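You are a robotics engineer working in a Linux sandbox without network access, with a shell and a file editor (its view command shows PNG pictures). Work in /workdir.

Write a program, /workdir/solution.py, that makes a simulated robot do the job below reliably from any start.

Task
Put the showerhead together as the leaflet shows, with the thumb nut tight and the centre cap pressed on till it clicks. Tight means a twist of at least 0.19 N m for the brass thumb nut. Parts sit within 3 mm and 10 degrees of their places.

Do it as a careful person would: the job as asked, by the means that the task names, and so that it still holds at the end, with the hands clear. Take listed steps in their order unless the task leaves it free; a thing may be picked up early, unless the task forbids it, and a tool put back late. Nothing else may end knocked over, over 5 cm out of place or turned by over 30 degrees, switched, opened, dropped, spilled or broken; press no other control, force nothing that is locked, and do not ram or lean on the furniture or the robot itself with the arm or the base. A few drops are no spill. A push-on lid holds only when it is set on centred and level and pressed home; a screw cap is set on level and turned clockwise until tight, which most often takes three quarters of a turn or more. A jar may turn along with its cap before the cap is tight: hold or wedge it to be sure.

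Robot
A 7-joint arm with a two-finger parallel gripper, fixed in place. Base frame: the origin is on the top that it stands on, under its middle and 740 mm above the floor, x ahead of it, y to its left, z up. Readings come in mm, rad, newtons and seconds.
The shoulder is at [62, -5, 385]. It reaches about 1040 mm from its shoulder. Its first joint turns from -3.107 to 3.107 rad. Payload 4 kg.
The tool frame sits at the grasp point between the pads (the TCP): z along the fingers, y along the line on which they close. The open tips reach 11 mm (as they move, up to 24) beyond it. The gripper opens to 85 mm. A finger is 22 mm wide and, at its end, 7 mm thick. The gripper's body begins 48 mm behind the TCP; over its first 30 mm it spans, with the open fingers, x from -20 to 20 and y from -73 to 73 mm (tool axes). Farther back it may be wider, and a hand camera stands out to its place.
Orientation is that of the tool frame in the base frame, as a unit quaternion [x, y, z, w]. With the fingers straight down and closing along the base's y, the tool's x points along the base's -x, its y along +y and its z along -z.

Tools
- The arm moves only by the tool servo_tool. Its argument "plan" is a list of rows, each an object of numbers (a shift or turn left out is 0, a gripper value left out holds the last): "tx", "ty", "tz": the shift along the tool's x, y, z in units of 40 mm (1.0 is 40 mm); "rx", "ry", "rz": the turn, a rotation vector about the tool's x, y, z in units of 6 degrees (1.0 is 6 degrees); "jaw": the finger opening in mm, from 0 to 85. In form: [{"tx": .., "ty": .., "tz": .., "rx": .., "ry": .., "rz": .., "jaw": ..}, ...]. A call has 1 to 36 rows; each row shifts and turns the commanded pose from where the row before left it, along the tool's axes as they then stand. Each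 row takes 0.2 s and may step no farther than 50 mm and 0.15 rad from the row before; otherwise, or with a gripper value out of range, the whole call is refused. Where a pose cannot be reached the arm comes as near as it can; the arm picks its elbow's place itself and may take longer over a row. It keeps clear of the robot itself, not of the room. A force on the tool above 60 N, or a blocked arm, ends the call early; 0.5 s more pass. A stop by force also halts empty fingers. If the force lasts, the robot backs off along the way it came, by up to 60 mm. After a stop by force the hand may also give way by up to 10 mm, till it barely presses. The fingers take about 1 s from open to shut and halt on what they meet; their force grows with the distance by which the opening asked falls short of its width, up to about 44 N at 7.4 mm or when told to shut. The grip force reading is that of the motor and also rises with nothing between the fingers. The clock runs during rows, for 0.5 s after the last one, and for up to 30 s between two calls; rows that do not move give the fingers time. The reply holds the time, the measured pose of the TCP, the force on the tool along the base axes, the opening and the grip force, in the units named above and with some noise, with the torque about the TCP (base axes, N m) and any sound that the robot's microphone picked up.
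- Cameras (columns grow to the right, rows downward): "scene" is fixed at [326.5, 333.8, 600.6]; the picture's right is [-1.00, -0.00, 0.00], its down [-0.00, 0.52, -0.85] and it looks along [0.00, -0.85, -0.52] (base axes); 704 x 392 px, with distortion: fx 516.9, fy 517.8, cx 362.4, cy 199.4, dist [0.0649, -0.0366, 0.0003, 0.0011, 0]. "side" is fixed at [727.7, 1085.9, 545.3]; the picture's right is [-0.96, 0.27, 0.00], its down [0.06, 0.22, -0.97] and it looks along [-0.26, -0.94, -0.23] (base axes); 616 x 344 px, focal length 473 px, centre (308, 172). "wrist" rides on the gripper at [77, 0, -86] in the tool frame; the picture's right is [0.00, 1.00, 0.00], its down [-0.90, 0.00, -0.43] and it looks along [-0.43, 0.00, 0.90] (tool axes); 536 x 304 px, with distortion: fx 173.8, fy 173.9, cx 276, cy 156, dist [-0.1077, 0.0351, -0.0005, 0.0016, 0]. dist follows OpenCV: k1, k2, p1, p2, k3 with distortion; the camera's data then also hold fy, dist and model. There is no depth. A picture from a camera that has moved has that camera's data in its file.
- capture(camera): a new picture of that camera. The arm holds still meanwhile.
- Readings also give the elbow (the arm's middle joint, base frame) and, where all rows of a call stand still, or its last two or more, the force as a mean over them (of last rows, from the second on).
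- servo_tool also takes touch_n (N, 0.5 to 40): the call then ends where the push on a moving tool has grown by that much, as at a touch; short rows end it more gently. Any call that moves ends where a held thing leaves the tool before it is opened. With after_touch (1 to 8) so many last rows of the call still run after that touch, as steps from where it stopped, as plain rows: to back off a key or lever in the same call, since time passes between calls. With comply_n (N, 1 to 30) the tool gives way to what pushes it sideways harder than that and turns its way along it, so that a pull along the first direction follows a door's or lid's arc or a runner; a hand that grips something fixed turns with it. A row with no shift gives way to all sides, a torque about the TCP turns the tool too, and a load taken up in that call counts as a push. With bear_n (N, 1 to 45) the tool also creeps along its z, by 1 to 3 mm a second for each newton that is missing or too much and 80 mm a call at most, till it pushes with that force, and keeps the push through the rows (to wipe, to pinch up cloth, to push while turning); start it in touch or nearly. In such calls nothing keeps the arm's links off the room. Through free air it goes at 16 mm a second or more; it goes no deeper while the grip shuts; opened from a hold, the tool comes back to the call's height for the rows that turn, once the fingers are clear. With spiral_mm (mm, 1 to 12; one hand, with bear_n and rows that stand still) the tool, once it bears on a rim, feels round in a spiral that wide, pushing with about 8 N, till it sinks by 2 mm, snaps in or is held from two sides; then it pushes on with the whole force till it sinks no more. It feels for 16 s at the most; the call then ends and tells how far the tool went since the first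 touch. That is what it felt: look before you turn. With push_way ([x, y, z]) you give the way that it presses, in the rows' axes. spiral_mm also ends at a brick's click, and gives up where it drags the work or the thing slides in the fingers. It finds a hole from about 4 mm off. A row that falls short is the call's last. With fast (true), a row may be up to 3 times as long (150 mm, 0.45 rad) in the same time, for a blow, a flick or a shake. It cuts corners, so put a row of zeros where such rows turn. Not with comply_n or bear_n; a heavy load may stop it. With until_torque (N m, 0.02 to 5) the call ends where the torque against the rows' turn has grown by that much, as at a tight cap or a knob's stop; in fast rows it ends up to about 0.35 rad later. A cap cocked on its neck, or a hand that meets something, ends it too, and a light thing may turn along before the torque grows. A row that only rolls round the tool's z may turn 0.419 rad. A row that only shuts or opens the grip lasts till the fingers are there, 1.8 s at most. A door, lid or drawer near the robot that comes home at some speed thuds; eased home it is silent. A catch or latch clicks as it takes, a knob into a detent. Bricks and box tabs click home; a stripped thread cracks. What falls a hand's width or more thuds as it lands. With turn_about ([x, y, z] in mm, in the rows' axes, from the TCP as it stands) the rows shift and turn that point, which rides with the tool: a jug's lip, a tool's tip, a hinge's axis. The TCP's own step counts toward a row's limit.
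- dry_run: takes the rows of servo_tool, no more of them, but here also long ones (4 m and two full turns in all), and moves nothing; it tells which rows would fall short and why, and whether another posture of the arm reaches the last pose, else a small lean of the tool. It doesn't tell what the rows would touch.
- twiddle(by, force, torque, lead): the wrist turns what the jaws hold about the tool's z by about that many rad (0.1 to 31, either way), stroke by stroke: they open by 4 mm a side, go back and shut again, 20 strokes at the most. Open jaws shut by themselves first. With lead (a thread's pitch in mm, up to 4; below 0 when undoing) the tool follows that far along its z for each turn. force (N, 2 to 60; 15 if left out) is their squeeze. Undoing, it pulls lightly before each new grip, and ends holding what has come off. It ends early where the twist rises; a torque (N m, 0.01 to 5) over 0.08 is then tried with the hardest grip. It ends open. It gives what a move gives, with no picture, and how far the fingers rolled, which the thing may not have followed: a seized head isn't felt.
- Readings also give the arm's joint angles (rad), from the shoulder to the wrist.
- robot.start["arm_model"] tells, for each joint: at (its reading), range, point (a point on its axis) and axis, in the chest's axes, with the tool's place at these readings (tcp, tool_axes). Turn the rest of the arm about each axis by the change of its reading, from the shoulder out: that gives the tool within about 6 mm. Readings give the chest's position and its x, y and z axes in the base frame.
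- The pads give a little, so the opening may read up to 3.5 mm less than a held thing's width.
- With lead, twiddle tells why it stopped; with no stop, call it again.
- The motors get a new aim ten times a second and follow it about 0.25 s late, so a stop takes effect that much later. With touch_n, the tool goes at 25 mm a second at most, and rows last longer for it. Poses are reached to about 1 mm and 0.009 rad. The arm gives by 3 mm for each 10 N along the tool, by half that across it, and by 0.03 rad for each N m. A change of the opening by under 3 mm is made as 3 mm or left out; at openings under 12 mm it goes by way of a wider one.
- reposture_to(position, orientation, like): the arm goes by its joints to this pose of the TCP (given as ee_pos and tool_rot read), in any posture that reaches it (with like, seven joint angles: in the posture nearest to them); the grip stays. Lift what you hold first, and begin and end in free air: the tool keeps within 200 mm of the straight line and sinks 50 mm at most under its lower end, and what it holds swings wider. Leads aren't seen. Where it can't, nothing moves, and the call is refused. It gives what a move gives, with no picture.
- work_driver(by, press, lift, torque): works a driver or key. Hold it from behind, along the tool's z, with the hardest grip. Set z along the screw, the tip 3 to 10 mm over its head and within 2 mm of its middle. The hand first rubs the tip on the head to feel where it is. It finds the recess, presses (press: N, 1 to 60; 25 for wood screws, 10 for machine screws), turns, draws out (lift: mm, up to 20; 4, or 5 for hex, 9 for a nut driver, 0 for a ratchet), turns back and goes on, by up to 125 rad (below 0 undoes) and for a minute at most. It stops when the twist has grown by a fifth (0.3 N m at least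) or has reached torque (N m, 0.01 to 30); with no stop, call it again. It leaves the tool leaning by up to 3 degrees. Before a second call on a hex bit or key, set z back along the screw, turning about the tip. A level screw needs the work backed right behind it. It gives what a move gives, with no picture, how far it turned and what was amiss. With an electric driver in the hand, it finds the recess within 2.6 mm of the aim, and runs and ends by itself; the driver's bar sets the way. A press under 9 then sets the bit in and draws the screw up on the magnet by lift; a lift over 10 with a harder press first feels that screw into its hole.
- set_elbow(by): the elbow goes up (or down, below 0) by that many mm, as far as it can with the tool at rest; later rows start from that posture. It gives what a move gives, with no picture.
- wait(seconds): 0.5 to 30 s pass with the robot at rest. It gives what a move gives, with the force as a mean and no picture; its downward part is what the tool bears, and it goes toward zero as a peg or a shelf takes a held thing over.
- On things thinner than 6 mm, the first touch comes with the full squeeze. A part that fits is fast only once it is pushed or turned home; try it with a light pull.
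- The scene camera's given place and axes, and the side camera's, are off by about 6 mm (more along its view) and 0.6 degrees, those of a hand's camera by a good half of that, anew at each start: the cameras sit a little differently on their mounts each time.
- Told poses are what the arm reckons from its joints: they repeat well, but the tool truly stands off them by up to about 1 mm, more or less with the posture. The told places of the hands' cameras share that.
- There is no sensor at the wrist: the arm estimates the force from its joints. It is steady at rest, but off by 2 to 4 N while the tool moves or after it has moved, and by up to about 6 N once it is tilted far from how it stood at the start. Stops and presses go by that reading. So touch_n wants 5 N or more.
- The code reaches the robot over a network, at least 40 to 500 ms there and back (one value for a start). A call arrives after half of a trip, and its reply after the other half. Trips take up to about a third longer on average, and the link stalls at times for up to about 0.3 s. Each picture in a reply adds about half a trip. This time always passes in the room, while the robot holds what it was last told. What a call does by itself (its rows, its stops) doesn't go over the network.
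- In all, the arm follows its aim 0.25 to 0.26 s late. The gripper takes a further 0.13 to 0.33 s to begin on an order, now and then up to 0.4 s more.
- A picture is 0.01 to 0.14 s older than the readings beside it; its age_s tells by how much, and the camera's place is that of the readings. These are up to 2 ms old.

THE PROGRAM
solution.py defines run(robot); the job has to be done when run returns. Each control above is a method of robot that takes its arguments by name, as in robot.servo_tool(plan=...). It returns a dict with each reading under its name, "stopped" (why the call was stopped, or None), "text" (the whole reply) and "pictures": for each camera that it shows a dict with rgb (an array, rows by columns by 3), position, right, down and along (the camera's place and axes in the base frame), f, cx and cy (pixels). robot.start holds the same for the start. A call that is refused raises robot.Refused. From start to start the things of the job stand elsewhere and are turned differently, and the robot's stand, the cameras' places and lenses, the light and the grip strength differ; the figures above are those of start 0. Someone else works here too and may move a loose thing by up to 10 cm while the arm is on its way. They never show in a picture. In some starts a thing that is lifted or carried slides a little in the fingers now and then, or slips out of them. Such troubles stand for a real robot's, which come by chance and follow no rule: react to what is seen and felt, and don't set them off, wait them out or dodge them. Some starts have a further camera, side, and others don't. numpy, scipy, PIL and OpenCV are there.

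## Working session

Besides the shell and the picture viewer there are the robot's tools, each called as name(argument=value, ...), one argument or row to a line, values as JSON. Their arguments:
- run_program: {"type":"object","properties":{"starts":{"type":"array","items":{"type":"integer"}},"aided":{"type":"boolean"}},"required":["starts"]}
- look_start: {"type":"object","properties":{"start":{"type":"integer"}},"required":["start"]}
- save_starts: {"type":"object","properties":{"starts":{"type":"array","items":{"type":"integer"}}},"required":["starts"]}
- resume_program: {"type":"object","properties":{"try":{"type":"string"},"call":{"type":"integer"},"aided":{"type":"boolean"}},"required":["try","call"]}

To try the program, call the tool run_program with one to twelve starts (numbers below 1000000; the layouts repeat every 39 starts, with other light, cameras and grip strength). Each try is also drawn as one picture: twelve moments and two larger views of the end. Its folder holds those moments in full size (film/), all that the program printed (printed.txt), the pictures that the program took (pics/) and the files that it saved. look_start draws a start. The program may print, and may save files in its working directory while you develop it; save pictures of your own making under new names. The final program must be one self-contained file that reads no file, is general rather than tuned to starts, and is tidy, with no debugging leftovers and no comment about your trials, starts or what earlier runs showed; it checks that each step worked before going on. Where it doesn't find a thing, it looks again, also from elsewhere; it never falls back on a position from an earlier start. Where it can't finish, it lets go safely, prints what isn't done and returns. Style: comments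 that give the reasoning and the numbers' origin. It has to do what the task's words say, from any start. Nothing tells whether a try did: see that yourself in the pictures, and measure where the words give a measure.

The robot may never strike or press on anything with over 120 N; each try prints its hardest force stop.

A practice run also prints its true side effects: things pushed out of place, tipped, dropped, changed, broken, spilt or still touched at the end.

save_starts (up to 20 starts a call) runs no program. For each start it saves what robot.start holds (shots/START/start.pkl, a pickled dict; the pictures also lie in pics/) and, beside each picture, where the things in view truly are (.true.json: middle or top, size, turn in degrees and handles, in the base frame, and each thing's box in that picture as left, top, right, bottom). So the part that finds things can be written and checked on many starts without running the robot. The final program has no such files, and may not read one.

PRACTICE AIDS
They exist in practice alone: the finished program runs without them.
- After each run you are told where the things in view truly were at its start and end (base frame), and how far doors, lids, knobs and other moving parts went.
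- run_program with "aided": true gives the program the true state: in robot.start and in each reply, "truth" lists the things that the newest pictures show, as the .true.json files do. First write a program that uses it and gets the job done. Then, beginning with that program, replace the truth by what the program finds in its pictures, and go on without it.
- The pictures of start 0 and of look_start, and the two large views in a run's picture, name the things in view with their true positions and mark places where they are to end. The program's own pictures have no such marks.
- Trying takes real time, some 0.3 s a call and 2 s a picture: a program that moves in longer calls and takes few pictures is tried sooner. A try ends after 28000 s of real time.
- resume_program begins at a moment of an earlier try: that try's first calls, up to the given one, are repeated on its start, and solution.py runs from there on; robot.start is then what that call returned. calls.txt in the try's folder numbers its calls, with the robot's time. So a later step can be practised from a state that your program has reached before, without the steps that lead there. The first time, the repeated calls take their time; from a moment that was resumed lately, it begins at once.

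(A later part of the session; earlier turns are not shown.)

```bash
cd /workdir; cat src/p6_job.py
```

```text
# ======== The job

# Poses for measuring the camera's mount: turn from the azimuth (degrees) and distance back from the post (mm).
CALIBRATION = ((0, 60), (-90, 60), (-90, 0), (0, 0), (90, 0), (90, 60))
# Where a part that catches is tried next: mm along and across the hand's yaw, and degrees of twist. The play is about
# 0.7 mm and 5 degrees each way. The fingers centre a part across the hand, so it is mostly off along it.
HOPS = ((0, 0, 0), (1.2, 0, 0), (-1.2, 0, 0), (0, 0, 6), (0, 0, -6), (0, 1, 0), (0, -1, 0), (2.4, 0, 0), (-2.4, 0, 0),
        (1, 0, 6), (-1, 0, 6), (1, 0, -6), (-1, 0, -6), (3.6, 0, 0), (-3.6, 0, 0))
# Height of the nut's foot where its thread begins, and of the TCP where the hand and what it holds clear the post.
THREAD_START, OVER_POST = 79.1, 130.0
# A part is home when its top is felt within this many mm of its place; the task allows 3.
HOME = 2.0
# Setting a fallen part right may take four attempts in which nothing else goes wrong.
ATTEMPTS = 20


class Job:
    def __init__(self, robot):
        self.arm, self.room = Arm(robot), Room()
        self.cameras = [name for name in robot.start["pictures"] if name != "wrist"]
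        self.overviews = [self.arm.view_of(picture, name) for name, picture in robot.start["pictures"].items()]
        for view in self.overviews:
            self.room.add(view)
        self.origin, self.yaw, self.hold = None, None, None
        self.begin_part()

    def begin_part(self):
        """Of the part whose turn it is: whether it may no longer stand as it was laid out, where it was last seen,
        where its top is thought to point (zero: unknown), and the yaws at which it has been gripped."""
        self.astray, self.last_seen, self.top, self.tried = False, [], np.zeros(3), []

    def travel(self, goal, z, jaw=None, step=40.0):
        """By way of height z, or over everything where something tall may stand between here and there."""
        arm, room = self.arm, self.room
        arm.rise(z)
        route = arm.route(above(goal, max(z, goal.point[2])), 20.0)
        intrusions = [room.intrusion(pose) for pose in [arm.aim, *route]]
        if max(intrusions) > max(intrusions[0], intrusions[-1]) + 30:
            z = HIGH
        arm.travel(goal, z, jaw, step)

    def on_body(self, points):
        """Points in the body's frame."""
        return (points - self.origin) @ turn(UP * self.yaw)

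    # ---- Finding things

    def look_at(self, target, z, slants):
        """A picture from the viewpoint that keeps best clear of tall things, or from the next if the arm does not get
        there. The leaflet leans back, so that the hand may reach a little way into its outline."""
        poses = [(self.room.intrusion(pose), pose) for pose in viewpoints(target, z, slants)]
        poses = [(depth / 3 + abs(wrist_turn(pose)) / rad(30) + abs(pose.lean) / rad(4), pose)
                 for depth, pose in poses if depth < 45]
        for _, pose in sorted(poses, key=lambda option: option[0])[:5]:
            with suppress(Miss):
                self.travel(pose, z, jaw=85)
                view = self.arm.look()
                self.room.add(view)
                return view
        return None

    def survey(self, target, slants=(-15, -15)):
        with suppress(Miss):
            self.arm.unfold()
        return self.look_at(target, HIGH, slants)

    def guesses(self, spot, first=()):
        """Places worth a look: where spot(view) points in the pictures at hand, then in new ones, then all over the
        table, with more pictures from the fixed cameras, for which the arm may have been in the way."""
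        visited = list(first)

        def best_of(views):
            places = []
            for _, point, *_ in sorted((found for view in views for found in spot(view)), key=lambda found: -found[0]):
                new = all(np.linalg.norm((point - place)[:2]) > 70 for place in visited)
                if new and len(places) < 2 and self.room.depth(point) < 60:
                    places.append(point)
                    visited.append(point)
            return places

        yield from first
        yield from best_of(self.overviews)
        yield from best_of([self.arm.look(name) for name in self.cameras])
        for number, place in enumerate(self.room.lookouts(visited[0] if visited else self.arm.point)):
            yield place
            if number % 3 == 0:
                yield from best_of([self.arm.look(name) for name in self.cameras])

    def find_body(self):
        """Find the body, and on its cradle measure how the wrist camera sits on its mount."""
        for guess in self.guesses(lambda view: spot_body(view, ARM_AXIS, 950)):
            view = self.survey(guess)
            for _, point, yaw in spot_body(view, guess, 400) if view else []:
                fit = fit_outlines([view], cradle_outlines, upright, [*point[:2], yaw], [30, 30, 0.2], [10, 6, 3, 2])
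                if fit.share > 0.6 and self.room.depth(point) < 0 and self.calibrate(view, fit.values):
                    self.overviews.append(view)
                    return
        raise Trouble("the body was not found")

    def calibrate(self, first, values):
        """The cradle stands still while the hand turns over it, so a fit to all views also gives the camera's mount."""
        post, views = at_height(values, 0.0), [first]
        for degrees, back in CALIBRATION:
            yaw = azimuth(post) + rad(degrees)
            pose = Pose(at_height(post - back * heading(yaw), OVER_POST), yaw, 0.0)
            if self.room.intrusion(pose) < 45:
                with suppress(Miss):
                    self.travel(pose, OVER_POST)
                    views.append(self.arm.look())

        def place(values):
            for view in views:
                view.remount(values[3:])
            return upright(values)

        fit = fit_outlines(views, body_outlines, place, [*values, *np.zeros(6)],
                           [10, 10, 0.1, 3, 3, 4, 0.006, 0.006, 0.006], [7, 5, 3, 2, 2])
        if fit.share < 0.7 or len(views) < 4:
            return False
        self.origin, self.yaw, self.arm.mount = at_height(fit.values, 0.0), fit.values[2], fit.values[3:]
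        return True

    def spot(self, view, part, middle, half, depth=-5.0):
        """Body and leaflet share their colours with the parts, so what is spotted there does not count."""
        return [(score, point) for score, point in spot_part(view, part, middle, half, self.astray)
                if off_body(self.on_body(point)) > 0 and self.room.depth(point) < depth]

    def close_in(self, part, point):
        """A view from straight above what was spotted at this point, its score there, and its place."""
        for _ in range(3):
            view = self.look_at(point, LOW, (-20, 3))
            found = self.spot(view, part, point, 150) if view else []
            if not found:
                break
            if np.linalg.norm((found[0][1] - point)[:2]) < 25:
                return view, *found[0]
            point = found[0][1]
        return None, 0.0, point

    def locate(self, part):
        """The part's middle, the way that its top points, and the views of it. It is measured from straight above,
        where neither its height nor the blur of its outline shifts it."""
        # A part that has not come with a second grip is lower than it looked.
        rests = {0.0, part.rest} if len(self.tried) < 2 else {0.0}
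        for guess in self.guesses(lambda view: self.spot(view, part, ARM_AXIS, 950, math.inf), self.last_seen):
            high = self.survey(guess)
            for _, point in self.spot(high, part, guess, 290)[:2] if high else []:
                low, score, point = self.close_in(part, point)
                middle, top = lie_of(low, part, point, rests) if low else (None, None)
                if top is not None or (self.astray and score > (0.65 if part is PLATE else 0.45)):
                    self.last_seen = [middle]
                    self.overviews[len(self.cameras) + 2:] = [high]
                    return middle, top, [high, low]
        if self.astray:
            raise Trouble(f"the {part.name} was not found")
        self.astray = True
        return self.locate(part)

    # ---- Taking a part

    def choose_grip(self, part, poses, crowded):
        """The grip that is least crowded, then least leaning, then easiest on the wrist, and unlike those tried."""
        options = [(crowded(pose) + self.room.intrusion(pose, free_opening(part)) / 5
                    + abs(pose.lean) / rad(4) + abs(wrist_turn(pose)) / rad(60)
                    + sum(8 * max(math.cos(2 * (pose.yaw - old)), 0) for old in self.tried), pose) for pose in poses]
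        if not options:
            raise Trouble(f"the {part.name} is out of reach")
        return min(options, key=lambda option: option[0])[1]

    def approach(self, part, pose):
        self.tried.append(pose.yaw)
        self.travel(pose, LOW, jaw=free_opening(part))

    def fetch(self, part):
        """Find the part, see from close by that it is still there, and take it."""
        earlier = self.last_seen
        middle, top, views = self.locate(part)
        # Only a standing cup and the mat show which end is their top.
        if top is not None and top @ self.top < -0.5 and not (part in (*HOLLOWS, MAT) and top[2]):
            top = -top
        if top is None or top[2] < 0.5:
            self.set_right(part, middle, top, views)
            raise Miss(f"the {part.name} had fallen over")
        foot = middle - part.height / 2 * UP
        shape, yaws = part, YAWS
        if part is MAT and foot[2] < 2.5:
            shape, yaws = NOZZLES, quarter_heading(views[-1], part, foot)[0] + YAWS[::9]
        pose = self.choose_grip(shape, grips(shape, foot, yaws), crowding(views, part, foot))
        self.approach(shape, raised(pose, 45))
        view = self.arm.look()
        fit = fit_part(view, part, foot)
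        # What is found at the same place twice has not been moved, even if it looks odd from close by.
        twice = any(np.linalg.norm(middle - place) < 4 for place in earlier)
        if (fit.share < 0.4 or np.linalg.norm(fit.values - foot) > 4) and not twice:
            self.tried.pop()
            raise Miss(f"the {part.name} is no longer where it was")
        self.grip(shape, foot, pose)
        quarter = quarter_heading(view, part, foot)[0] if part in (MAT, PLATE) else 0.0
        self.hold = self.hold._replace(part=part, quarter=quarter - pose.yaw)

    def grip(self, part, foot, pose, clear=30.0):
        """Take the part and lift it gently. One that is astray may rest on something; it is taken all the same, but
        then it is not known how it sits in the fingers."""
        arm = self.arm
        arm.move(raised(pose, clear), step=15)
        untouched, self.astray = not self.astray, True
        early = not arm.sink(pose, step=5) and arm.point[2] > pose.point[2] + 2
        if early and untouched:
            raise Miss(f"the fingers met something at the {part.name}")
        if early:
            arm.go(raised(arm.aim, 1.0 + tip_reach(grip_width(part)) - tip_reach(arm.opening)))
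        elif abs(arm.point[2] - pose.point[2]) > 0.7:
            arm.go(raised(arm.aim, 0.7 * (pose.point[2] - arm.point[2])))
        arm.reports = ""
        arm.set_jaw(part.jaw)
        self.hold = Hold(part, (foot - arm.point) @ arm.axes * [1, 0, 1], pose.lean, arm.opening, 0.0)
        # Something that does not come with a pull of 25 N is not a loose part.
        lifted = raised(arm.aim, 15)
        if self.holding():
            arm.go(lifted, step=5, touch_n=25.0)
        if not self.holding() or arm.point[2] < lifted.point[2] - 4:
            self.release()
            raise Miss(f"the {part.name} is not between the fingers")
        # The rubber parts squash, so that their width tells nothing.
        if early or part.name not in (SEAL.name, MAT.name) and abs(self.hold.width - 2 * part.radius) > 3.5:
            self.hold = self.hold._replace(lean=0.0)
            raise Miss(f"the {part.name} sits askew in the fingers")

    def holding(self):
        """Fingers that are spread inside the seal fold at any touch, so that their opening tells nothing. Otherwise
        what is much narrower or wider than the part is something else, such as a peg or rail of the rack."""
        arm, hold = self.arm, self.hold
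        if hold is None or arm.reported("left the tool"):
            return False
        least = hold.width - 3 if hold.part in PARTS and hold.part is not MAT else 0.0
        most = 2 * math.hypot(hold.part.radius, hold.part.height / 2) + 3
        return hold.part is SEAL or (max(least, 0.7 * hold.part.radius) < arm.opening < most and arm.squeeze > 0.5)

    def release(self):
        arm, part = self.arm, self.hold.part
        self.hold = None
        if part is SEAL:
            # Closing fingers reach further, so the hand first makes room for that.
            arm.go(raised(arm.aim, 1.5))
            arm.set_jaw(free_opening(part) + 2)
        else:
            arm.set_jaw(min(max(arm.opening, 2 * part.radius) + 10, 85))
        arm.go(raised(arm.aim, 15), step=6)
        arm.rise(OVER_POST)

    def set_down(self, place, yaw, z):
        """Carry the held part at height z to a place, or as far as the arm gets, and lower it until it rests."""
        arm, pose, top = self.arm, carrying(self.hold, place, yaw), self.top @ self.arm.axes
        with suppress(Miss):
            self.travel(raised(pose, max(25.0, z - pose.point[2])), z, step=25)
        if self.holding():
            arm.sink(raised(arm.aim, pose.point[2] - 25 - arm.aim.point[2]), push=6.0)
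        self.last_seen, self.top = [at_height(arm.point + arm.axes @ self.hold.foot, 0.0)], arm.axes @ top
        self.release()

    def put_down(self):
        """Set a part that is still in the hand down on bare table; one that is not is looked for below the hand."""
        if self.holding():
            self.set_down(*self.room.spare_place(self.hold, self.arm.point), OVER_POST + 10)
        elif self.hold:
            # Fingers that lose their part close on whatever comes next, such as the post.
            self.last_seen, self.top = [at_height(self.arm.point, 0.0)], np.zeros(3)
            self.release()
        self.arm.rise(LOW)

    # ---- Rescuing a part that has fallen

    def set_right(self, part, middle, top, views):
        """Tip a fallen part's top up by a quarter turn. Where there is no room for that, or where the part lies askew,
        it is only taken up, to be set down on bare table. A flat one on its edge is set down aslant, to topple."""
        arm, foot = self.arm, at_height(middle, 0.0)
        lying = top is not None and not top[2]
        topples = lying and part in (MAT, PLATE)
        self.top = np.zeros(3) if top is None or topples else top
        ways = [math.atan2(top[1], top[0])] if lying else YAWS
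        shape = fallen(part) if top is None or part is SEAL else part._replace(
            depth=1.0, height=2 * part.radius if lying else part.height)
        after = part.height / 2 if lying else part.radius
        swings = ((math.pi, FLIPPING),) if part is MAT else ((0.0, TIPPING), (math.pi, TIPPING[::-1]))
        # The mat is so flat that it has to be held near a corner of the pads.
        tippings = [tipping_grip(part, middle, way + about, leans, 17.5 if part is MAT else after)
                    for way in ways for about, leans in swings
                    if self.top.any() and self.room.lets_tip(shape, foot, way + about)]
        plain = grips(shape, foot, [ways[0], ways[0] + math.pi] if lying else YAWS)
        if part is SEAL:
            # The fingers have to go down astride a rail that the seal has fallen over.
            rail, way = rail_within(views[-1], foot)
            tippings, plain = [], grips(part, (foot + rail) / 2, way + YAWS[::18])
        pose = self.choose_grip(shape, tippings or plain, crowding(views, shape, foot))
        self.approach(shape, raised(pose._replace(lean=pose.lean / 2) if tippings else pose, 90))
        self.grip(shape, foot, pose, clear=shape.height + 13 if tippings else 60.0)
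        if tippings:
            lean, held = sum(swings[0][1]) - pose.lean, self.hold.foot + middle[2] * arm.axes[2]
            self.hold = self.hold._replace(lean=lean, foot=held - after * tool_axes(0.0, lean)[2])
            self.set_down(foot, pose.yaw, 0.0)
            arm.move(arm.aim._replace(lean=0.0))
        elif top is not None:
            self.room.vacate(foot, part.radius + 15)
            self.hold = self.hold._replace(lean=pose.lean + rad(30) * topples)

    def newcomer(self, part, before):
        """What has appeared on the body or against it since that picture, which may lie any way and mirror anything:
        about where its foot is, the heading of its long axis and its stretch, or None."""
        self.travel(before.pose, HIGH, jaw=85)
        after = self.arm.look()
        plan, change = novelty(before, after, self.origin)
        size = math.hypot(part.radius, part.height / 2) + 2
        # The place that the part was taken from has changed too, but shows only rack or table.
        change *= 1 - plan.of("ground" if part.rest else "table")
        close = off_body(self.on_body(plan.points)) < part.radius
        if part.rest:
            close &= plan.ring(plan.of("oak"), 0, size + 10) < 0.15
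        # Seen edge-on, the plate covers least: some 200 square mm.
        found = plan.peaks(plan.ring(change, 0, size) * math.pi * size ** 2 * close, 3 * part.radius + 30, size, most=1)
        if not found:
            return None
        point = found[0][1]
        for _ in range(3):
            point, way, stretch = blob_of(plan, change * (np.linalg.norm(plan.points - point, axis=-1) < size + 6))
        if part is SEAL:
            # The head mirrors the seal, which shifts the middle of what has changed, but not the ring itself.
            for _, point, _ in plan.peaks(plan.ring(change, 23, 30) * close, 0.7, size, most=1):
                stretch = 0.0
        floor = stack_under(part) if np.linalg.norm((point - self.origin)[:2]) < 30 else 0.0
        sight = point - after.position
        return at_height(point + sight * (floor + part.height / 2 + 10 - point[2]) / sight[2], floor), way, stretch

    def seems_home(self, part, before):
        """Whether a part that has left the hand may have fallen into its place."""
        found = before and self.newcomer(part, before)
        return bool(found) and np.linalg.norm((found[0] - self.seat_of(part))[:2]) < 6

    def clear_body(self, part, before):
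        """Take the part off the body, if it lies there, and set it down on bare table. However a round part leans, its
        level diameter is the long axis of its outline, and the fingers close along that."""
        shape, openings = fallen(part), (free_opening(part), 16.0 if part is SEAL else 2 * part.radius)
        for _ in range(6):
            found = self.newcomer(part, before)
            if found is None:
                return True
            foot, way, stretch = found

            def crowded(pose):
                points = self.on_body(np.vstack([hand_points(pose, opening) for opening in openings]))
                on_limiter = (np.linalg.norm((points - SOCKET)[:, :2], axis=1) < 9) & (points[:, 2] < 50)
                return (2.0 * (in_body(points, stack_under(part)) | (on_limiter & (part is not LIMITER))).sum()
                        + 0.3 * np.linalg.norm((pose.point - foot)[:2])
                        + 60 * stretch * math.cos(pose.yaw - way) ** 2 * (part is not LIMITER))

            poses = [pose._replace(point=pose.point + aside * heading(pose.yaw))
                     for pose in grips(shape, foot, YAWS[::2]) for aside in (0, -4, 4, -8, 8)]
            pose = self.choose_grip(shape, poses, crowded)
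            with suppress(Miss):
                self.approach(shape, above(pose, OVER_POST))
                self.grip(shape, foot, pose, clear=OVER_POST - pose.point[2])
            self.put_down()
        return False

    # ---- Fitting it

    def seat_of(self, part):
        return at_height(self.origin + (SOCKET[0] * heading(self.yaw) if part is LIMITER else 0.0), part.seat)

    def placing_yaw(self):
        """Of the yaws that suit the held part, the reachable one that is easiest on the wrist."""
        hold = self.hold
        if hold.part is LIMITER:
            # The wide side of the grip goes towards the handle, as far as the wrist can turn.
            outward = azimuth(self.origin)
            return outward + np.clip(wrap(self.yaw + math.pi * (hold.lean > 0) - outward), -rad(168), rad(168))
        if hold.part is SEAL:
            # The fingers stand inside the ring, to either side of the limiter.
            yaws = self.yaw + np.radians([0, 180])
        elif hold.part in (MAT, PLATE):
            yaws = self.yaw - hold.quarter + np.radians([0, 90, 180, 270])
        else:
            yaws = YAWS
        poses = [carrying(hold, self.seat_of(hold.part), yaw) for yaw in yaws]
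        return min(poses, key=lambda pose: abs(wrist_turn(pose)) + 10 * (not reachable(pose))
                   + self.room.intrusion(pose) / 30).yaw

    def bring(self):
        """Carry the held part to just above the post."""
        pose = carrying(self.hold, at_height(self.seat_of(self.hold.part), POST_TOP + 10), self.placing_yaw())
        self.travel(pose, pose.point[2], step=30)

    def feel_down(self, seat, yaw, caught=None):
        """Lower the held part towards its seat. Where it catches, lift it a little and try beside that place; where it
        then goes further and catches again, begin anew from there. Returns how far above the seat it ends."""
        arm, hold = self.arm, self.hold
        for along, across, twist in HOPS[caught is not None:]:
            if twist and hold.part not in (MAT, PLATE):
                continue
            place = seat + turn(UP * yaw) @ [along, across, 0]
            pose = carrying(hold, place, yaw + rad(twist))
            if caught is not None:
                arm.go(raised(arm.aim, 2.0))
            arm.go(pose._replace(point=at_height(pose.point, arm.aim.point[2])))
            if self.holding():
                # The rubber mat is a push fit on the post's square and takes about 10 N.
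                arm.sink(raised(pose, -6), push=16.0 if hold.part is MAT else 8.0)
            if not self.holding():
                raise Miss(f"the {hold.part.name} slipped out")
            gap = (arm.point + arm.axes @ hold.foot - seat)[2]
            if gap < hold.part.near:
                return gap
            if caught is not None and gap < caught - 2:
                return self.feel_down(place, pose.yaw, gap)
            caught = gap if caught is None else caught
        return gap

    def lower(self):
        """Thread the held part down the post until it rests on its seat, and let it go."""
        part = self.hold.part
        seat = at_height(self.seat_of(part), THREAD_START if part is NUT else part.seat)
        gap = self.feel_down(seat, self.placing_yaw())
        if gap > part.slack:
            raise Miss(f"the {part.name} does not go down to its seat")
        if part is NUT and gap < -3:
            # The nut looks the same both ways, but only the right way up does it take the thread.
            self.top = -UP
            raise Miss("the thumb nut is upside down")
        if part is CAP:
            self.arm.sink(raised(self.arm.aim, -16), push=22.0, step=2.0)
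        self.release()

    def feel_top(self, part, push):
        """Press the part home with the finger tips; returns how far its top then stands above where it belongs. The
        limp seal may be only partly in its groove, so it is felt twice, crosswise."""
        arm, excesses = self.arm, []
        top = self.seat_of(part) + part.height * UP + (6.5 * heading(self.yaw) if part is LIMITER else 0.0)
        for way in self.yaw + np.radians([45, -45] if part is SEAL else [0]):
            pose = min((tips_at(top, yaw, 0.0, part.feel) for yaw in (way, way + math.pi)),
                       key=lambda pose: abs(wrap(pose.yaw - arm.aim.yaw)) + 10 * (not reachable(pose)))
            self.travel(above(pose, OVER_POST), OVER_POST, jaw=part.feel)
            arm.sink(raised(pose, -12), push)
            excesses.append(arm.point[2] - tip_reach(arm.opening) - top[2])
            arm.rise(OVER_POST + 5)
        return max(excesses, key=abs)

    def screw_down(self, undo_first):
        """Run the nut down its thread in slow strokes, which end where the twist has grown past the 0.19 N m asked.

        The twist that the arm reads wanders by nearly as much, so one stop proves nothing: the nut is tight when three
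        strokes in a row stop at once. A weak grip slips at about 0.25 N m and so stops only now and then. There, three
        stops count that come well after the six turns that the thread takes."""
        arm, stroke, turned, prompt, late = self.arm, 3.6, 0.0, 0, 0
        pose = tips_at(at_height(self.origin, NUT.seat + 4), azimuth(self.origin) + stroke / 2, 0.0, 2 * NUT.radius)
        first = pose._replace(yaw=pose.yaw - stroke) if undo_first else pose
        self.travel(above(first, OVER_POST), OVER_POST, jaw=38)
        arm.sink(first)
        for number in range(-1 if undo_first else 0, 28):
            arm.set_jaw(0)
            if abs(arm.opening - 2 * NUT.radius) > 3:
                arm.set_jaw(38)
                raise Miss("the thumb nut is not on the post")
            if number < 0:
                arm.roll(-stroke)
                continue
            # A light push downwards makes the thread catch.
            arm.go(raised(arm.aim, -1.0))
            stopped = not arm.roll(stroke, step=0.1, until_torque=0.25 if turned < 50 else 0.2)
            angle = wrap(pose.yaw - arm.aim.yaw - stroke / 2) + stroke / 2
            turned += angle
            prompt, late = prompt + 1 if angle < 0.8 else 0, late + (stopped and turned > 42)
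            arm.set_jaw(38)
            if 3 in (prompt, late):
                break
            arm.roll(-angle)
            arm.move(pose)
        arm.rise(OVER_POST)
        return 3 in (prompt, late)

    def fit(self, part):
        """Put one part in its place, and make sure that it is there."""
        self.begin_part()
        # The cap snaps on at about 10 N.
        arm, on_head, excess, push = self.arm, False, 0.0, 25.0 if part is CAP else 10.0
        before = self.survey(self.origin, (-20, 3))
        for _ in range(ATTEMPTS):
            try:
                slipped = self.hold is not None and not self.holding()
                self.put_down()
                if not (on_head or slipped and self.seems_home(part, before)):
                    if self.astray and before and not self.clear_body(part, before):
                        before = None
                    self.fetch(part)
                    self.bring()
                    self.lower()
                tight = part is not NUT or self.screw_down(on_head and excess > HOME)
                excess = self.feel_top(part, push)
                if excess > HOME:
                    self.feel_top(part, push + 8)
                    excess = self.feel_top(part, push)
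                if abs(excess) < HOME and tight and (part is not CAP or arm.reported("snap", "click")):
                    return
                on_head, self.last_seen = part is NUT, [self.origin]
            except Miss:
                on_head = False
        raise Trouble(f"the {part.name} could not be fitted")


def run(robot):
    job, todo = Job(robot), list(PARTS)
    try:
        job.find_body()
        while todo:
            job.fit(todo[0])
            todo.pop(0)
        print("The showerhead is put together.")
    except (Trouble, robot.Refused) as trouble:
        print(f"Stopped: {trouble}. Not fitted: {', '.join(part.name for part in todo)}.")
    try:
        job.put_down()
    except (Trouble, robot.Refused) as trouble:
        print(f"The hand could not be withdrawn: {trouble}.")
```

```bash
cd /workdir; cat src/p1_view.py src/p2_find.py
```

```text
"""Put the showerhead together in the leaflet's order: limiter, seal, rotor, chamber, mat, plate, thumb nut, cap.

The body is found first, and the wrist camera is calibrated on its cradle. Each part is then spotted by its colour,
measured from close above by fitting its outline, gripped, and threaded down the post by touch. The finger tips feel
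how high it stands before the next one is fetched. A part that has been moved or has fallen is looked for anew and,
if need be, set right. Lengths are in mm, angles in rad and forces in N; places are in the base frame, table at z = 0.
"""
import math
from collections import defaultdict, namedtuple
from contextlib import suppress

import cv2
import numpy as np
from scipy.optimize import least_squares
from scipy.spatial.transform import Rotation

UP = np.array([0.0, 0.0, 1.0])
rad = math.radians


class Trouble(Exception):
    """A step that cannot be done."""


class Miss(Trouble):
    """An attempt that failed and may be made again."""


def heading(angle):
    return np.array([math.cos(angle), math.sin(angle), 0.0])


def turn(vector):
    return Rotation.from_rotvec(vector).as_matrix()


def wrap(angle, period=2 * math.pi):
    return (angle + period / 2) % period - period / 2


def at_height(point, z):
    return np.array([point[0], point[1], z], float)


def tip_reach(opening):
    """How far the finger tips stand beyond the TCP: they swing on 57 mm links, 11 mm when open, 24 when shut."""
    return math.sqrt(57.1 ** 2 - (opening / 2 - 5.4) ** 2) - 32.7


def box_corners(xs, ys, zs):
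    return np.array([[x, y, z] for x in xs for y in ys for z in zs], float)


# ======== Pictures, and spotting things in them

class View:
    """A picture with its camera; for the wrist camera also the tool's pose and the pixels that the hand hides."""

    def __init__(self, picture):
        self.rgb = np.asarray(picture["rgb"], np.float32)
        self.focal = np.array([picture["f"], picture.get("fy", picture["f"])], float)
        self.centre = np.array([picture["cx"], picture["cy"]], float)
        self.dist = np.array(picture.get("dist", np.zeros(5)), float)
        self.told_position = np.array(picture["position"], float)
        u, _, vt = np.linalg.svd(np.array([picture["right"], picture["down"], picture["along"]], float).T)
        self.told_axes = u @ vt
        self.remount(np.zeros(6))
        self.free = np.ones(self.rgb.shape[:2], np.float32)
        self.tool, self.pose, self.tint, self.classes = None, None, None, None

    def remount(self, mount):
        """Correct the told camera by a shift (mm) and a turn (rad), both in the camera's own axes."""
        self.position = self.told_position + self.told_axes @ mount[:3]
        self.axes = self.told_axes @ turn(mount[3:])

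    def project(self, points):
        c = (np.asarray(points, float) - self.position) @ self.axes
        depth = np.maximum(c[..., 2], 1e-3)
        x, y = c[..., 0] / depth, c[..., 1] / depth
        k1, k2, p1, p2, k3 = self.dist
        r2 = x * x + y * y
        # The lens polynomial folds back outside the picture, so it is frozen there.
        q = np.minimum(r2, 4.0 if self.tool else 1.0)
        gain = 1 + q * (k1 + q * (k2 + q * k3))
        x, y = np.clip(x, -5, 5), np.clip(y, -5, 5)
        xd = x * gain + 2 * p1 * x * y + p2 * (q + 2 * x * x)
        yd = y * gain + p1 * (q + 2 * y * y) + 2 * p2 * x * y
        return np.stack([xd, yd], -1) * self.focal + self.centre

    def mask_hand(self, opening):
        """Mark what pads, links and palm cover, from boxes a little larger than they are."""
        origin, axes = self.tool
        half, tip = opening / 2, tip_reach(opening)
        boxes = [box_corners((-38, 38), (-42, 42), (-90, -62))]
        for side in (-1, 1):
            boxes.append(box_corners((-12, 12), (side * (half - 0.7), side * (half + 9)), (tip - 40, tip + 1)))
            boxes.append(box_corners((-15, 15), (side * (half + 5), side * (half + 18)), (tip - 40, tip - 18)))
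            boxes.append(np.vstack([box_corners((-21, 21), (side * (half + 1), side * (half + 32)), (tip - 38,)),
                                    box_corners((-21, 21), (side * 4, side * 75), (-75,))]))
        for box in boxes:
            outline = cv2.convexHull(self.project(origin + box @ axes.T).astype(np.float32))
            cv2.fillConvexPoly(self.free, np.round(outline).astype(np.int32), 0.0)

    @staticmethod
    def sample(image, pixels):
        pixels = np.asarray(pixels, np.float32)
        grid = pixels.reshape(-1, 1, 2) if pixels.ndim == 2 else pixels
        values = cv2.remap(image, grid[..., 0], grid[..., 1], cv2.INTER_LINEAR, borderValue=0)
        return values.reshape(pixels.shape[:-1] + image.shape[2:])

    def shows(self, pixels):
        return self.sample(self.free, pixels) > 0.99


# Sizes in mm, measured in close pictures and by touch.
#   rest: height of the part's foot where it is laid out;  depth: how far above that foot the finger tips end
#   seat: height of its foot in the finished showerhead;  feel: opening at which the tips come down on its top
#   (on the mat they must keep clear of the nozzles, 16 mm from the middle, or they wedge there and lift it)
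#   near: so far above its seat it counts as down (the tips may land first);  slack: from so far it may be let go
#   jaw: the opening asked for to grip it; the seal gives way from outside, but holds on to fingers spread inside it
Part = namedtuple("Part", "name colour radius height rest depth seat feel near slack jaw", defaults=[0.0])
LIMITER = Part("flow limiter", "green", 6.3, 19.0, 0.0, 7.0, 31.0, 0.0, 4.5, 5.5)
SEAL = Part("seal", "black", 29.0, 8.0, 16.0, 2.0, 35.0, 47.0, 6.2, 7.0, 38.0)
ROTOR = Part("rotor", "orange", 21.3, 10.0, 0.0, 1.5, 50.3, 24.0, 1.8, 12.0)
CHAMBER = Part("spray chamber", "white", 28.8, 21.0, 0.0, 4.0, 43.0, 30.0, 1.8, 12.0)
MAT = Part("nozzle mat", "blue", 28.7, 4.0, 20.0, -1.5, 64.0, 13.0, 3.5, 12.0)
PLATE = Part("face plate", "chrome", 28.9, 4.0, 20.0, -1.0, 68.0, 13.0, 2.5, 12.0)
NUT = Part("thumb nut", "brass", 12.2, 10.0, 0.0, 1.5, 72.0, 13.0, 1.8, 6.0)
CAP = Part("centre cap", "white", 11.8, 13.0, 0.0, 1.5, 83.2, 0.0, 2.5, 2.5)
PARTS = (LIMITER, SEAL, ROTOR, CHAMBER, MAT, PLATE, NUT, CAP)
BRIGHT = (LIMITER, ROTOR, MAT)

ARM_AXIS = np.array([60.0, 0.0, 0.0])


def log_colour(rgb):
    """Redness, blueness and lightness as logarithms: a colour cast or a dimmer lamp only adds a constant."""
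    logs = np.log(rgb + 4)
    return np.stack([logs[..., 0] - logs[..., 1], logs[..., 2] - logs[..., 1], np.log(rgb.mean(-1) + 4)], -1)


def table_tint(view):
    """Redness and blueness of the table: the warmest of the colours that cover much of the picture."""
    colour = log_colour(cv2.blur(view.rgb, (5, 5)))[view.free > 0]
    colour = colour[colour[:, 2] > 3.8]
    counts, reds, blues = np.histogram2d(colour[:, 0], colour[:, 1], 60, [(-0.15, 0.45), (-0.65, -0.05)])
    counts = cv2.GaussianBlur(counts, (0, 0), 1.5)
    i, j = np.nonzero((counts == cv2.dilate(counts, np.ones((5, 5)))) & (counts > 0.12 * counts.max()))
    best = np.argmax(reds[i] - blues[j])
    return np.array([reds[i[best]], blues[j[best]]]) + 0.005


def ramp(value, low, high):
    return np.clip((value - low) / (high - low), 0, 1).astype(np.float32)


def colour_classes(view):
    """For each material, how much each pixel looks like it (0 to 1), judged against the table's colour."""
    colour = log_colour(cv2.GaussianBlur(view.rgb, (0, 0), 0.6))
    red, blue = colour[..., 0] - view.tint[0], colour[..., 1] - view.tint[1]
    table = ramp(np.hypot(red, blue), 0.13, 0.07) * view.free
    # The table's own lightness nearby, so that shadows and dark corners of the lens drop out.
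    weight = cv2.blur(table, (61, 61)) + 1e-3
    mean = (colour[..., 2] * table).sum() / max(table.sum(), 1.0)
    light = colour[..., 2] - (cv2.blur(colour[..., 2] * table, (61, 61)) + 1e-3 * mean) / weight
    groove = cv2.morphologyEx(colour[..., 2], cv2.MORPH_BLACKHAT, np.ones((15, 15)))
    neutral = ramp(blue - red, 0.12, 0.22) * ramp(blue - red, 0.7, 0.55)
    classes = {
        "table": table * ramp(light, -0.7, -0.45),
        "green": ramp(red, -0.25, -0.5) * ramp(blue, 0.15, 0.0),
        "orange": ramp(red, 0.14, 0.26),
        "brass": ramp(blue, -0.22, -0.36) * ramp(red, 0.38, 0.28) * ramp(red, -0.15, 0.0),
        "blue": ramp(blue - red, 0.5, 0.7) * ramp(light, -1.0, -0.7),
        "white": neutral * ramp(light, -0.1, 0.1),
        "chrome": ramp(blue - red, -0.4, 0.4) * ramp(blue - red, 0.75, 0.6),
        "dazzling": ramp(view.rgb[..., 0], 225, 245) * ramp(view.rgb[..., 1], 195, 210),
        "black": ramp(light, -0.4, -0.7) * ramp(groove, 0.15, 0.35),
        "slate": ramp(blue - red, 0.1, 0.25) * ramp(light, -0.5, -0.8),
        "oak": ramp(red, 0.05, 0.11) * ramp(red, 0.38, 0.28) * ramp(blue, -0.4, -0.28) * ramp(light, -1.5, -1.2),
    }
    classes["ground"] = np.minimum(classes["table"] + classes["oak"], 1)
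    return {name: image * view.free for name, image in classes.items()}


class Plan:
    """A picture laid out on a level plane, as a map with square cells."""

    def __init__(self, view, middle, half, z, cell):
        steps = np.arange(-half, half + 0.01, cell)
        x, y = np.meshgrid(middle[0] + steps, middle[1] + steps)
        self.points = np.stack([x, y, np.full_like(x, z)], -1)
        self.pixels = view.project(self.points)
        self.view, self.cell = view, cell
        self.seen = view.sample(view.free, self.pixels)

    def of(self, name):
        return self.view.sample(self.view.classes[name], self.pixels)

    def mean(self, image, kernel):
        """Mean over the seen cells under a kernel; it fades where under half of them are seen."""
        kernel = (kernel / kernel.sum()).astype(np.float32)
        total = cv2.filter2D(image, -1, kernel, borderType=cv2.BORDER_CONSTANT)
        return total / np.maximum(cv2.filter2D(self.seen, -1, kernel, borderType=cv2.BORDER_CONSTANT), 0.55)

    def offsets(self, half):
        steps = np.arange(-int(half / self.cell) - 1, int(half / self.cell) + 2) * self.cell
        return np.meshgrid(steps, steps)

    def ring(self, image, inner, outer):
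        distance = np.hypot(*self.offsets(outer))
        return self.mean(image, (distance >= inner) & (distance <= outer))

    def closed_ring(self, image, inner, outer, gaps=0):
        """The mean over a ring's weakest sixth, not counting so many gaps."""
        x, y = self.offsets(outer)
        ring, sixth = (np.hypot(x, y) >= inner) & (np.hypot(x, y) <= outer), np.arctan2(y, x) // rad(60) % 6
        return np.sort([self.mean(image, ring & (sixth == k)) for k in range(6)], axis=0)[gaps]

    def peaks(self, score, least, apart, most=6):
        score, found = score.copy(), []
        while len(found) < most and score.max() >= least:
            index = np.unravel_index(np.argmax(score), score.shape)
            found.append((float(score[index]), self.points[index].copy(), index))
            score[np.linalg.norm(self.points - self.points[index], axis=-1) < apart] = 0
        return found


def likeness(plan, part, dropped):
    """How much each place looks like the part: its colour inside, table or rack around it.

    The surround is what tells a part from its picture on the leaflet, the nut from the post and the cap from the
    chamber. A dropped part may also lie on the cradle, and one of a bright colour anywhere."""
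    own, ground, r = plan.of(part.colour), plan.of("ground"), part.radius
    beside = plan.ring(own, r + 4, r + 10)
    if part is SEAL:
        # The black ring is lost here and there against the rack and its shadows, more so when it has fallen across it.
        inside = plan.closed_ring(own, r - 4, r, gaps=1 + dropped) * ramp(plan.ring(own, 0, r - 10), 0.7, 0.4)
        inside *= (1 - beside) * (1.0 if dropped else ramp(plan.ring(ground, 0, r - 10), 0.3, 0.6))
    elif part is PLATE:
        # Chrome is dark or dazzling by turns, but its rim and hub are always greyer than the wood beside them.
        hub = plan.ring(own, 7, 14)
        inside = ramp(plan.closed_ring(own, r - 4, r) - beside, -0.12, 0.1) * ramp(hub - beside, 0.1, 0.3)
        inside *= ramp(hub - plan.ring(own, 17, 23), 0.0, 0.12) * ramp(hub, 0.5, 0.65)
    else:
        inside = plan.ring(own, 0.3 * r, 0.9 * r) * (1 - beside)
    if part is CHAMBER:
        # What is as large and as bright, but on the rack, is the plate.
        inside *= ramp(plan.ring(plan.of("oak"), 0, r + 10), 0.16, 0.08)
    if part is NUT:
        # Where it mirrors a lamp, the nut loses its colour. Its dark bore then tells it from the cap.
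        dazzle = plan.of("dazzling")
        lit = plan.ring(np.maximum(dazzle, own), 6, 10) * ramp(plan.ring(dazzle, 0, 2.5), 0.5, 0.2)
        inside = np.maximum(inside, lit * ramp(plan.ring(np.maximum(dazzle, own), r + 2, r + 8), 0.5, 0.2))
    if part is MAT and dropped:
        # Nothing else is so blue, and on its edge the mat covers only an eighth of its circle.
        inside = np.cbrt(ramp(inside, 0.04, 1.0))
    around = ramp(plan.ring(np.minimum(ground + dropped * plan.of("slate"), 1), r + 5, r + 14), 0.25, 0.7)
    if dropped and part in BRIGHT:
        around = 0.5 + around / 2
    return inside * around


def spot_part(view, part, middle, half, dropped):
    """Places (score, point) that look like the part, best first. A dropped one lies on the table or across the rack."""
    plans = [Plan(view, middle, half, rest + 0.7 * part.height, 1.5 if half < 300 else 2.5)
             for rest in ({0.0, 0.7 * part.rest} if dropped else {part.rest})]
    scores = np.max([likeness(plan, part, dropped) for plan in plans], axis=0)
    return [(score, point) for score, point, _ in plans[0].peaks(scores, 0.25, 2 * part.radius)]


def spot_body(view, middle, half):
    """Places (score, head's axis, handle's heading) of the body: a slate cradle, a bright head, a brass post."""
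    plan = Plan(view, middle, half, 12.0, 5.0)
    slate, table = plan.of("slate"), plan.of("table")
    x, y = plan.offsets(230)
    # Head and post are judged at their own heights, since a slanting view shifts them far from the cradle.
    disc, post = Plan(view, middle, half, 38.0, 5.0), Plan(view, middle, half, 60.0, 5.0)
    head = ramp(disc.ring(disc.of("slate") + disc.of("table"), 12, 30), 0.5, 0.15)
    head *= 0.4 + 0.6 * ramp(post.ring(post.of("brass"), 0, 25), 0.0, 0.04)
    best, best_yaw = np.zeros_like(slate), np.zeros_like(slate)
    for yaw in np.radians(np.arange(0, 360, 5)):
        along, across = x * math.cos(yaw) + y * math.sin(yaw), np.abs(y * math.cos(yaw) - x * math.sin(yaw))
        flanks = (along > 45) & (along < 185) & (across > 12) & (across < 38)
        outside = np.maximum(np.abs(along - 73) - 117, across - 39)
        score = plan.mean(slate, flanks) * plan.mean(table, (outside > 8) & (outside < 30)) * head
        best_yaw[score > best] = yaw
        best = np.maximum(best, score)
    return [(score, point, float(best_yaw[index])) for score, point, index in plan.peaks(best, 0.15, 100)]
```

```bash
cd /workdir; cat src/p3_fit.py src/p3b_models.py
```

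```text
# ======== Measuring things by their outlines

# An outline in a thing's own frame: points, the way along it, the way out of the thing, and a mix of red, green and
# blue that is higher inside than outside (None: any change of colour will do).
Outline = namedtuple("Outline", "points along outward mix")
LIGHT = np.array([1.0, 1.0, 1.0]) / 3
YELLOW = np.array([0.5, 0.5, -1.0])


def circle(centre, radius, mix, count=48, hole=False):
    angles = (np.arange(count) + 0.5) * 2 * math.pi / count
    out = np.stack([np.cos(angles), np.sin(angles), np.zeros(count)], -1)
    return Outline(np.asarray(centre, float) + radius * out, np.cross(UP, out), -out if hole else out, mix)


def line(start, end, outward, mix, count):
    start, end = np.asarray(start, float), np.asarray(end, float)
    along = (end - start) / np.linalg.norm(end - start)
    return Outline(np.linspace(start, end, count), np.tile(along, (count, 1)), np.tile(outward, (count, 1)), mix)


def only(outline, keep):
    return Outline(outline.points[keep], outline.along[keep], outline.outward[keep], outline.mix)


def flanks(radius, low, high, eye, mix, count):
    """The two lines at which an upright cylinder on the axis is seen edge-on."""
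    distance = math.hypot(eye[0], eye[1])
    if distance < 3 * radius:
        return []
    ways = [heading(math.atan2(eye[1], eye[0]) + side * math.acos(radius / distance)) for side in (-1, 1)]
    return [line(radius * way + low * UP, radius * way + high * UP, way, mix, count) for way in ways]


def find_edges(view, outline, origin, axes, reach):
    """Search across the outline, up to reach pixels each way, for the steepest drop of its colour mix.

    Returns which points have one, the pixel found and the direction across the outline."""
    points = origin + outline.points @ axes.T
    pixels = view.project(points)
    along = view.project(points + 0.2 * outline.along @ axes.T) - pixels
    across = along[:, ::-1] * [1, -1] / (np.linalg.norm(along, axis=1, keepdims=True) + 1e-9)
    out = view.project(points + 0.2 * outline.outward @ axes.T) - pixels
    across *= np.where((across * out).sum(1, keepdims=True) < 0, -1, 1)
    steps = np.arange(-reach - 2, reach + 2.01, 0.25)
    grid = pixels[:, None] + steps[None, :, None] * across[:, None]
    taps = np.arange(-8, 9) * 0.25
    slope = -taps * np.exp(-taps ** 2 / (2 * 0.7 ** 2))
    drop = cv2.filter2D(view.sample(view.rgb, grid), -1, (slope / slope[:8].sum())[None])[:, 8:-8]
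    drop = np.sqrt((drop ** 2).mean(-1)) if outline.mix is None else drop @ outline.mix
    peak = np.argmax(drop * (1 - 0.4 * (steps[8:-8] / reach) ** 2), axis=1)
    rows = np.arange(len(peak))
    # Climb from the weighted peak to the plain one, so that the weighting does not hold the outline back.
    for _ in range(3):
        near = np.clip(peak[:, None] + [-1, 0, 1], 0, drop.shape[1] - 1)
        peak = near[rows, np.argmax(drop[rows[:, None], near], axis=1)]
    inner = np.clip(peak, 1, drop.shape[1] - 2)
    before, top, after = (drop[rows, inner + k] for k in (-1, 0, 1))
    offset = steps[8 + inner] + 0.125 * (before - after) / np.minimum(before - 2 * top + after, -1e-6)
    found = pixels + offset[:, None] * across
    # 3 grey levels is above the grain of the cameras.
    good = (peak == inner) & (top > 3) & (top > 0.25 * np.percentile(top, 75))
    visible = view.shows(pixels - 2 * across) & view.shows(pixels + 2 * across)
    return visible, visible & good & view.shows(found), found, across


Fit = namedtuple("Fit", "values share error")


def fit_outlines(views, outlines_for, place, start, spread, reaches):
    """Move a model until its outlines lie on the edges in the views.

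    place(values) gives the model's origin and axes; outlines_for(eye) gives its outlines as seen from there.
    spread says how far each value may stray from its start. Returns the values, the share of the outlines' visible
    points that lie within 0.7 pixels of an edge, and their typical miss in pixels."""
    start, spread = np.array(start, float), np.array(spread, float)
    values, share, error = start.copy(), 0.0, 9.0
    for reach in reaches:
        origin, axes = place(values)
        matches, visible_count = [], 0
        for view in views:
            parts = []
            for outline in outlines_for((view.position - origin) @ axes):
                if len(outline.points):
                    visible, good, found, across = find_edges(view, outline, origin, axes, reach)
                    visible_count += visible.sum()
                    parts.append((outline.points[good], found[good], across[good]))
            if parts:
                matches.append((view, *map(np.vstack, zip(*parts))))
        count = sum(len(match[1]) for match in matches)
        if count < 8:
            return Fit(values, 0.0, 9.0)

        def misses(scaled):
            origin, axes = place(start + scaled * spread)
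            return np.concatenate([((view.project(origin + points @ axes.T) - found) * across).sum(1)
                                   for view, points, found, across in matches] + [0.3 * scaled])

        solution = least_squares(misses, (values - start) / spread, loss="cauchy", f_scale=max(0.3, reach / 5),
                                 max_nfev=25)
        values = start + solution.x * spread
        place(values)
        miss = np.abs(solution.fun[:count])
        share, error = float((miss < 0.7).sum() / visible_count), float(np.median(miss))
    return Fit(values, share, error)


# The body in its own frame (origin on the table under the post, x along the handle), from a fit to many pictures.
SOCKET = np.array([15.7, 0.0, 39.0])
POST_TOP = 88.0


def in_body(points, stack=42.0):
    """Which points lie in head, post, handle, clamp or cradle, or in the parts stacked on the head to that height."""
    x, y, z = points[..., 0], np.abs(points[..., 1]), points[..., 2]
    r = np.hypot(x, y)
    return (((r < 37) & (z < 38)) | ((r < 28) & (z < stack)) | ((r < 8.2) & (z < 54)) | ((r < 7) & (z < 74))
            | ((r < 4.5) & (z < 90)) | ((x > 20) & (x < 235) & (y < 15) & (z < 38))
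            | ((x > 125) & (x < 165) & (y < 23) & (z < 42)) | ((np.abs(x - 73) < 117) & (y < 39.5) & (z < 6)))


def stack_under(part):
    """How high the parts are stacked on the head when it is this part's turn."""
    return float(np.clip(part.seat, SOCKET[2], NUT.seat))


def behind_body(points, eye):
    rays = points[:, None] + np.linspace(0.02, 0.7, 70)[None, :, None] * (eye - points[:, None])
    return in_body(rays).any(1)


def off_body(points):
    """How far points are, seen from above, from the cradle and from the handle's end that juts out beyond it."""
    x, y = points[..., 0], np.abs(points[..., 1])
    return np.minimum(np.maximum(np.abs(x - 73) - 117.5, y - 39.7), np.maximum(np.abs(x - 200) - 45, y - 15))


def cradle_outlines(eye):
    """The cradle's plate, 235 x 79.4 x 6 mm. Where the eye sees a side of it, the outline is that side's foot."""
    outlines = []
    for start, end, out, count in (((-42, 39.7), (187, 39.7), (0, 1), 50), ((-42, -39.7), (187, -39.7), (0, -1), 50),
                                   ((-44.7, -37), (-44.7, 37), (-1, 0), 20), ((190.4, -37), (190.4, 37), (1, 0), 14)):
        z = 0.0 if (eye[:2] - start) @ out > 0 else 6.1
        outlines.append(line((*start, z), (*end, z), (*out, 0), -LIGHT, count))
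    return [only(outline, ~behind_body(outline.points, eye)) for outline in outlines]


def body_outlines(eye):
    """The cradle, its four screws, the limiter's socket and the post."""
    rounds = [circle((x, y, 9.6), 3.9, LIGHT, 12) for x in (-36, 180) for y in (-30.9, 30.9)]
    rounds.append(circle(SOCKET, 6.6, -LIGHT, 32))
    outlines = [only(outline, ~behind_body(outline.points, eye)) for outline in rounds]
    tip, distance = circle((0, 0, POST_TOP), 3.0, YELLOW, 24), math.hypot(eye[0], eye[1])
    outlines.append(only(tip, (tip.outward[:, :2] @ eye[:2] < -0.3 * distance) & (distance > 30)))
    return outlines + flanks(7.8, 42, 50, eye, YELLOW, 8) + cradle_outlines(eye)


def upright(values):
    return np.array([values[0], values[1], 0.0]), turn(UP * values[2])


# For each colour, the mix that sets it off best from table, rack and cradle.
MIXES = {"green": np.array([-1.0, 1.0, 0.0]), "orange": np.array([1.0, -1.0, 0.0]), "brass": YELLOW,
         "blue": np.array([-1.0, 0.0, 1.0]), "white": np.array([-0.4, 0.0, 1.0]), "black": -LIGHT,
         "chrome": np.array([-0.5, 0.0, 1.0])}
BORES = {LIMITER: 1.75, CHAMBER: 6.4, NUT: 4.0}
HOLLOWS = {CHAMBER: (22.5, 27.2), CAP: (2.0, 8.5)}


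def wall(radius, height, eye, mix, hole=False):
    """Where a round wall ends in the picture: at its top rim where the wall is hidden, else at its foot."""
    top, foot = (circle((0, 0, z), radius, mix, int(24 + 2 * radius), hole) for z in (height, 0))
    faces_eye = ((eye - top.points) * top.outward).sum(1) > 0
    return [only(top, ~faces_eye), only(foot, faces_eye)]


def silhouette(part, eye):
    mix = MIXES[part.colour]
    outlines = wall(part.radius, part.height, eye, mix)
    if part.height > 6:
        outlines += flanks(part.radius, 2, part.height - 2, eye, mix, int(part.height / 3))
    return outlines + (wall(25.0, part.height, eye, mix, hole=True) if part is SEAL else [])


def sharp_outlines(part, eye):
    """The edges that shadows and reflections shift least. The plate mirrors light and dark things alike, and the sides
    of the dull-coloured parts fade into their own shadows, so that only their top rims and bores can be trusted."""
    if part in (SEAL, ROTOR, MAT):
        return silhouette(part, eye)
    if part is PLATE:
        return wall(part.radius, part.height, eye, None)
    outlines = [circle((0, 0, part.height), part.radius, None, int(24 + 2 * part.radius))]
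    return outlines + ([circle((0, 0, part.height), BORES[part], LIGHT, 24, hole=True)] if part in BORES else [])


def fit_part(view, part, foot, spread=(5, 5, 0.01)):
    """The middle of a level part's foot: roughly by its colour, unless glare spoils that, then by its sharp edges."""
    def place(values):
        return values, np.eye(3)

    rough = fit_outlines([view], lambda eye: silhouette(part, eye), place, foot, spread, (5, 3)).values
    return max((fit_outlines([view], lambda eye: sharp_outlines(part, eye), place, start, spread, (2.5, 1.5))
                for start in (rough, foot)), key=lambda fit: fit.share - fit.error)


def lying_outlines(part, eye):
    """A part on its side, seen from above: its flanks, and the upper arcs of its two ends."""
    mix, outlines = MIXES[part.colour], []
    for z, way in ((0.0, -UP), (part.height, UP)):
        end = circle((0, 0, z), part.radius, mix)
        upper = end.outward[:, :2] @ eye[:2] > 0.6 * np.linalg.norm(eye[:2])
        outlines.append(only(end._replace(outward=np.tile(way, (len(upper), 1))), upper))
    return outlines + flanks(part.radius, 1.5, part.height - 1.5, eye, mix, int(part.height / 2))


def fit_lying(view, part, point):
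    """Middle (x, y) and heading of the axis of a part on its side; the moments of its colour give the first guess."""
    def place(values):
        axes = turn(UP * values[2]) @ turn([0.0, math.pi / 2, 0.0])
        return at_height(values, part.radius) - part.height / 2 * axes[:, 2], axes

    plan = Plan(view, point, part.radius + 12, part.radius, 1.0)
    middle, way, stretch = blob_of(plan, plan.of(part.colour))
    start = [*middle[:2], way if part is LIMITER else way + math.pi / 2]
    if part is MAT:
        # Its nozzles blur one flank, but only on its edge is the mat a narrow streak.
        return Fit(start, stretch, 0.0)
    return fit_outlines([view], lambda eye: lying_outlines(part, eye), place, start, [5, 5, 0.3], (4, 3, 2))


def quarter_heading(view, part, foot):
    """Heading (mod 90 degrees) of the mat's four nozzle groups or the plate's four windows, and how clear it is.

    They face the flats of the square hole. Their heading is the phase of the fourth harmonic on a ring."""
    angles = np.radians(np.arange(0, 360, 2.0))
    ways = np.stack([np.cos(angles), np.sin(angles), 0 * angles], -1)
    radii, z = (np.arange(17.0, 25.1), 7.0) if part is MAT else (np.arange(18.0, 23.1), 3.0)
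    pixels = view.project(foot + radii[:, None, None] * ways + z * UP)
    values = view.sample(view.rgb, pixels) @ (-LIGHT if part is MAT else -MIXES["chrome"])
    seen = view.shows(pixels).all(0)
    if seen.sum() < 60:
        return 0.0, 0.0
    waves = [f(k * angles[seen]) for k in (4, 1) for f in (np.cos, np.sin)] + [np.ones(seen.sum())]
    profile = values.mean(0)[seen]
    weights = np.linalg.lstsq(np.array(waves).T, profile, rcond=None)[0]
    rest = profile - np.array(waves[2:]).T @ weights[2:]
    return math.atan2(weights[1], weights[0]) / 4, math.hypot(*weights[:2]) / (math.sqrt(2) * rest.std() + 1e-6)


def upside_down(view, part, foot):
    """Chamber and cap are cups: with the open side up, they are darker inside than on the rim. The mat then shows no
    nozzles. The other parts look the same both ways."""
    if part not in HOLLOWS:
        return part is MAT and quarter_heading(view, part, foot)[1] < 0.6
    inside, rim = (view.sample(view.rgb, view.project(circle(foot + part.height * UP, radius, LIGHT).points)).mean()
                   for radius in HOLLOWS[part])
    return inside < 0.8 * rim


def lie_of(view, part, point, rests):
    """The middle of a part seen from straight above, and the way that its top points: None if it lies askew, and
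    either way along its axis if it lies on its side. A level part has its foot at one of the given heights."""
    plan = Plan(view, point, part.radius + 12, 0.0, 1.5)
    on_rack = plan.of("oak").mean() - 0.15
    # Upside down, the mat stands on its nozzles, which are 5 mm long.
    fit = max((fit_part(view, part, at_height(point, z), (10, 10, 0.01)) for z in {*rests, 5.0 * (part is MAT)}),
              key=lambda fit: fit.share - fit.error + on_rack * (fit.values[2] > 10))
    if part.rest and on_rack > 0 and fit.values[2] < 10:
        return at_height(point, part.height / 2), None
    # Much of the plate's rim may mirror the wood around it.
    if fit.share > (0.45 if part is PLATE else 0.6):
        return fit.values + part.height / 2 * UP, -UP if upside_down(view, part, fit.values) else UP
    fit = fit_lying(view, part, point)
    if fit.share > 0.7:
        return at_height(fit.values, part.radius), heading(fit.values[2])
    return at_height(point, part.height / 2), None


def rail_within(view, point):
    """A point on the strongest line that shows within the seal, such as a rail of the rack, and that line's heading."""
    plan = Plan(view, point, 19, SEAL.rest, 1.0)
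    dy, dx = np.gradient(View.sample(view.rgb, plan.pixels).mean(-1))
    slopes = (dx + 1j * dy) ** 2 * (np.linalg.norm((plan.points - point)[..., :2], axis=-1) < 19)
    return at_height(blob_of(plan, np.abs(slopes))[0], 0.0), np.angle(-slopes.sum()) / 2


def novelty(before, after, middle):
    """A map, and on it how surely something has appeared between two pictures from the same pose. The rise of 15 grey
    levels keeps the grain of dark places down; shadows and shifts by a pixel stay under the threshold."""
    plans = [Plan(view, middle, 290, 25.0, 1.5) for view in (before, after)]
    old, new = (np.log(View.sample(cv2.GaussianBlur(plan.view.rgb, (0, 0), 0.7), plan.pixels) + 15) for plan in plans)
    seen = plans[0].seen * plans[1].seen > 0.99
    new -= np.median((new - old)[seen], axis=0)
    change = np.maximum(new - cv2.dilate(old, np.ones((3, 3))), cv2.erode(old, np.ones((3, 3))) - new).max(-1)
    return plans[1], ramp(change, 0.12, 0.24) * seen


def blob_of(plan, image):
    """Middle of a blob on a map, heading of its long axis, and how much longer than wide it is (0 to 1)."""
    blob = cv2.moments(np.float32(image) + 1e-9)
    middle = plan.points[0, 0] + plan.cell * np.array([blob["m10"], blob["m01"], 0.0]) / blob["m00"]
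    stretch = complex(blob["mu20"] - blob["mu02"], 2 * blob["mu11"]) / (blob["mu20"] + blob["mu02"])
    return middle, math.atan2(stretch.imag, stretch.real) / 2, abs(stretch)
```

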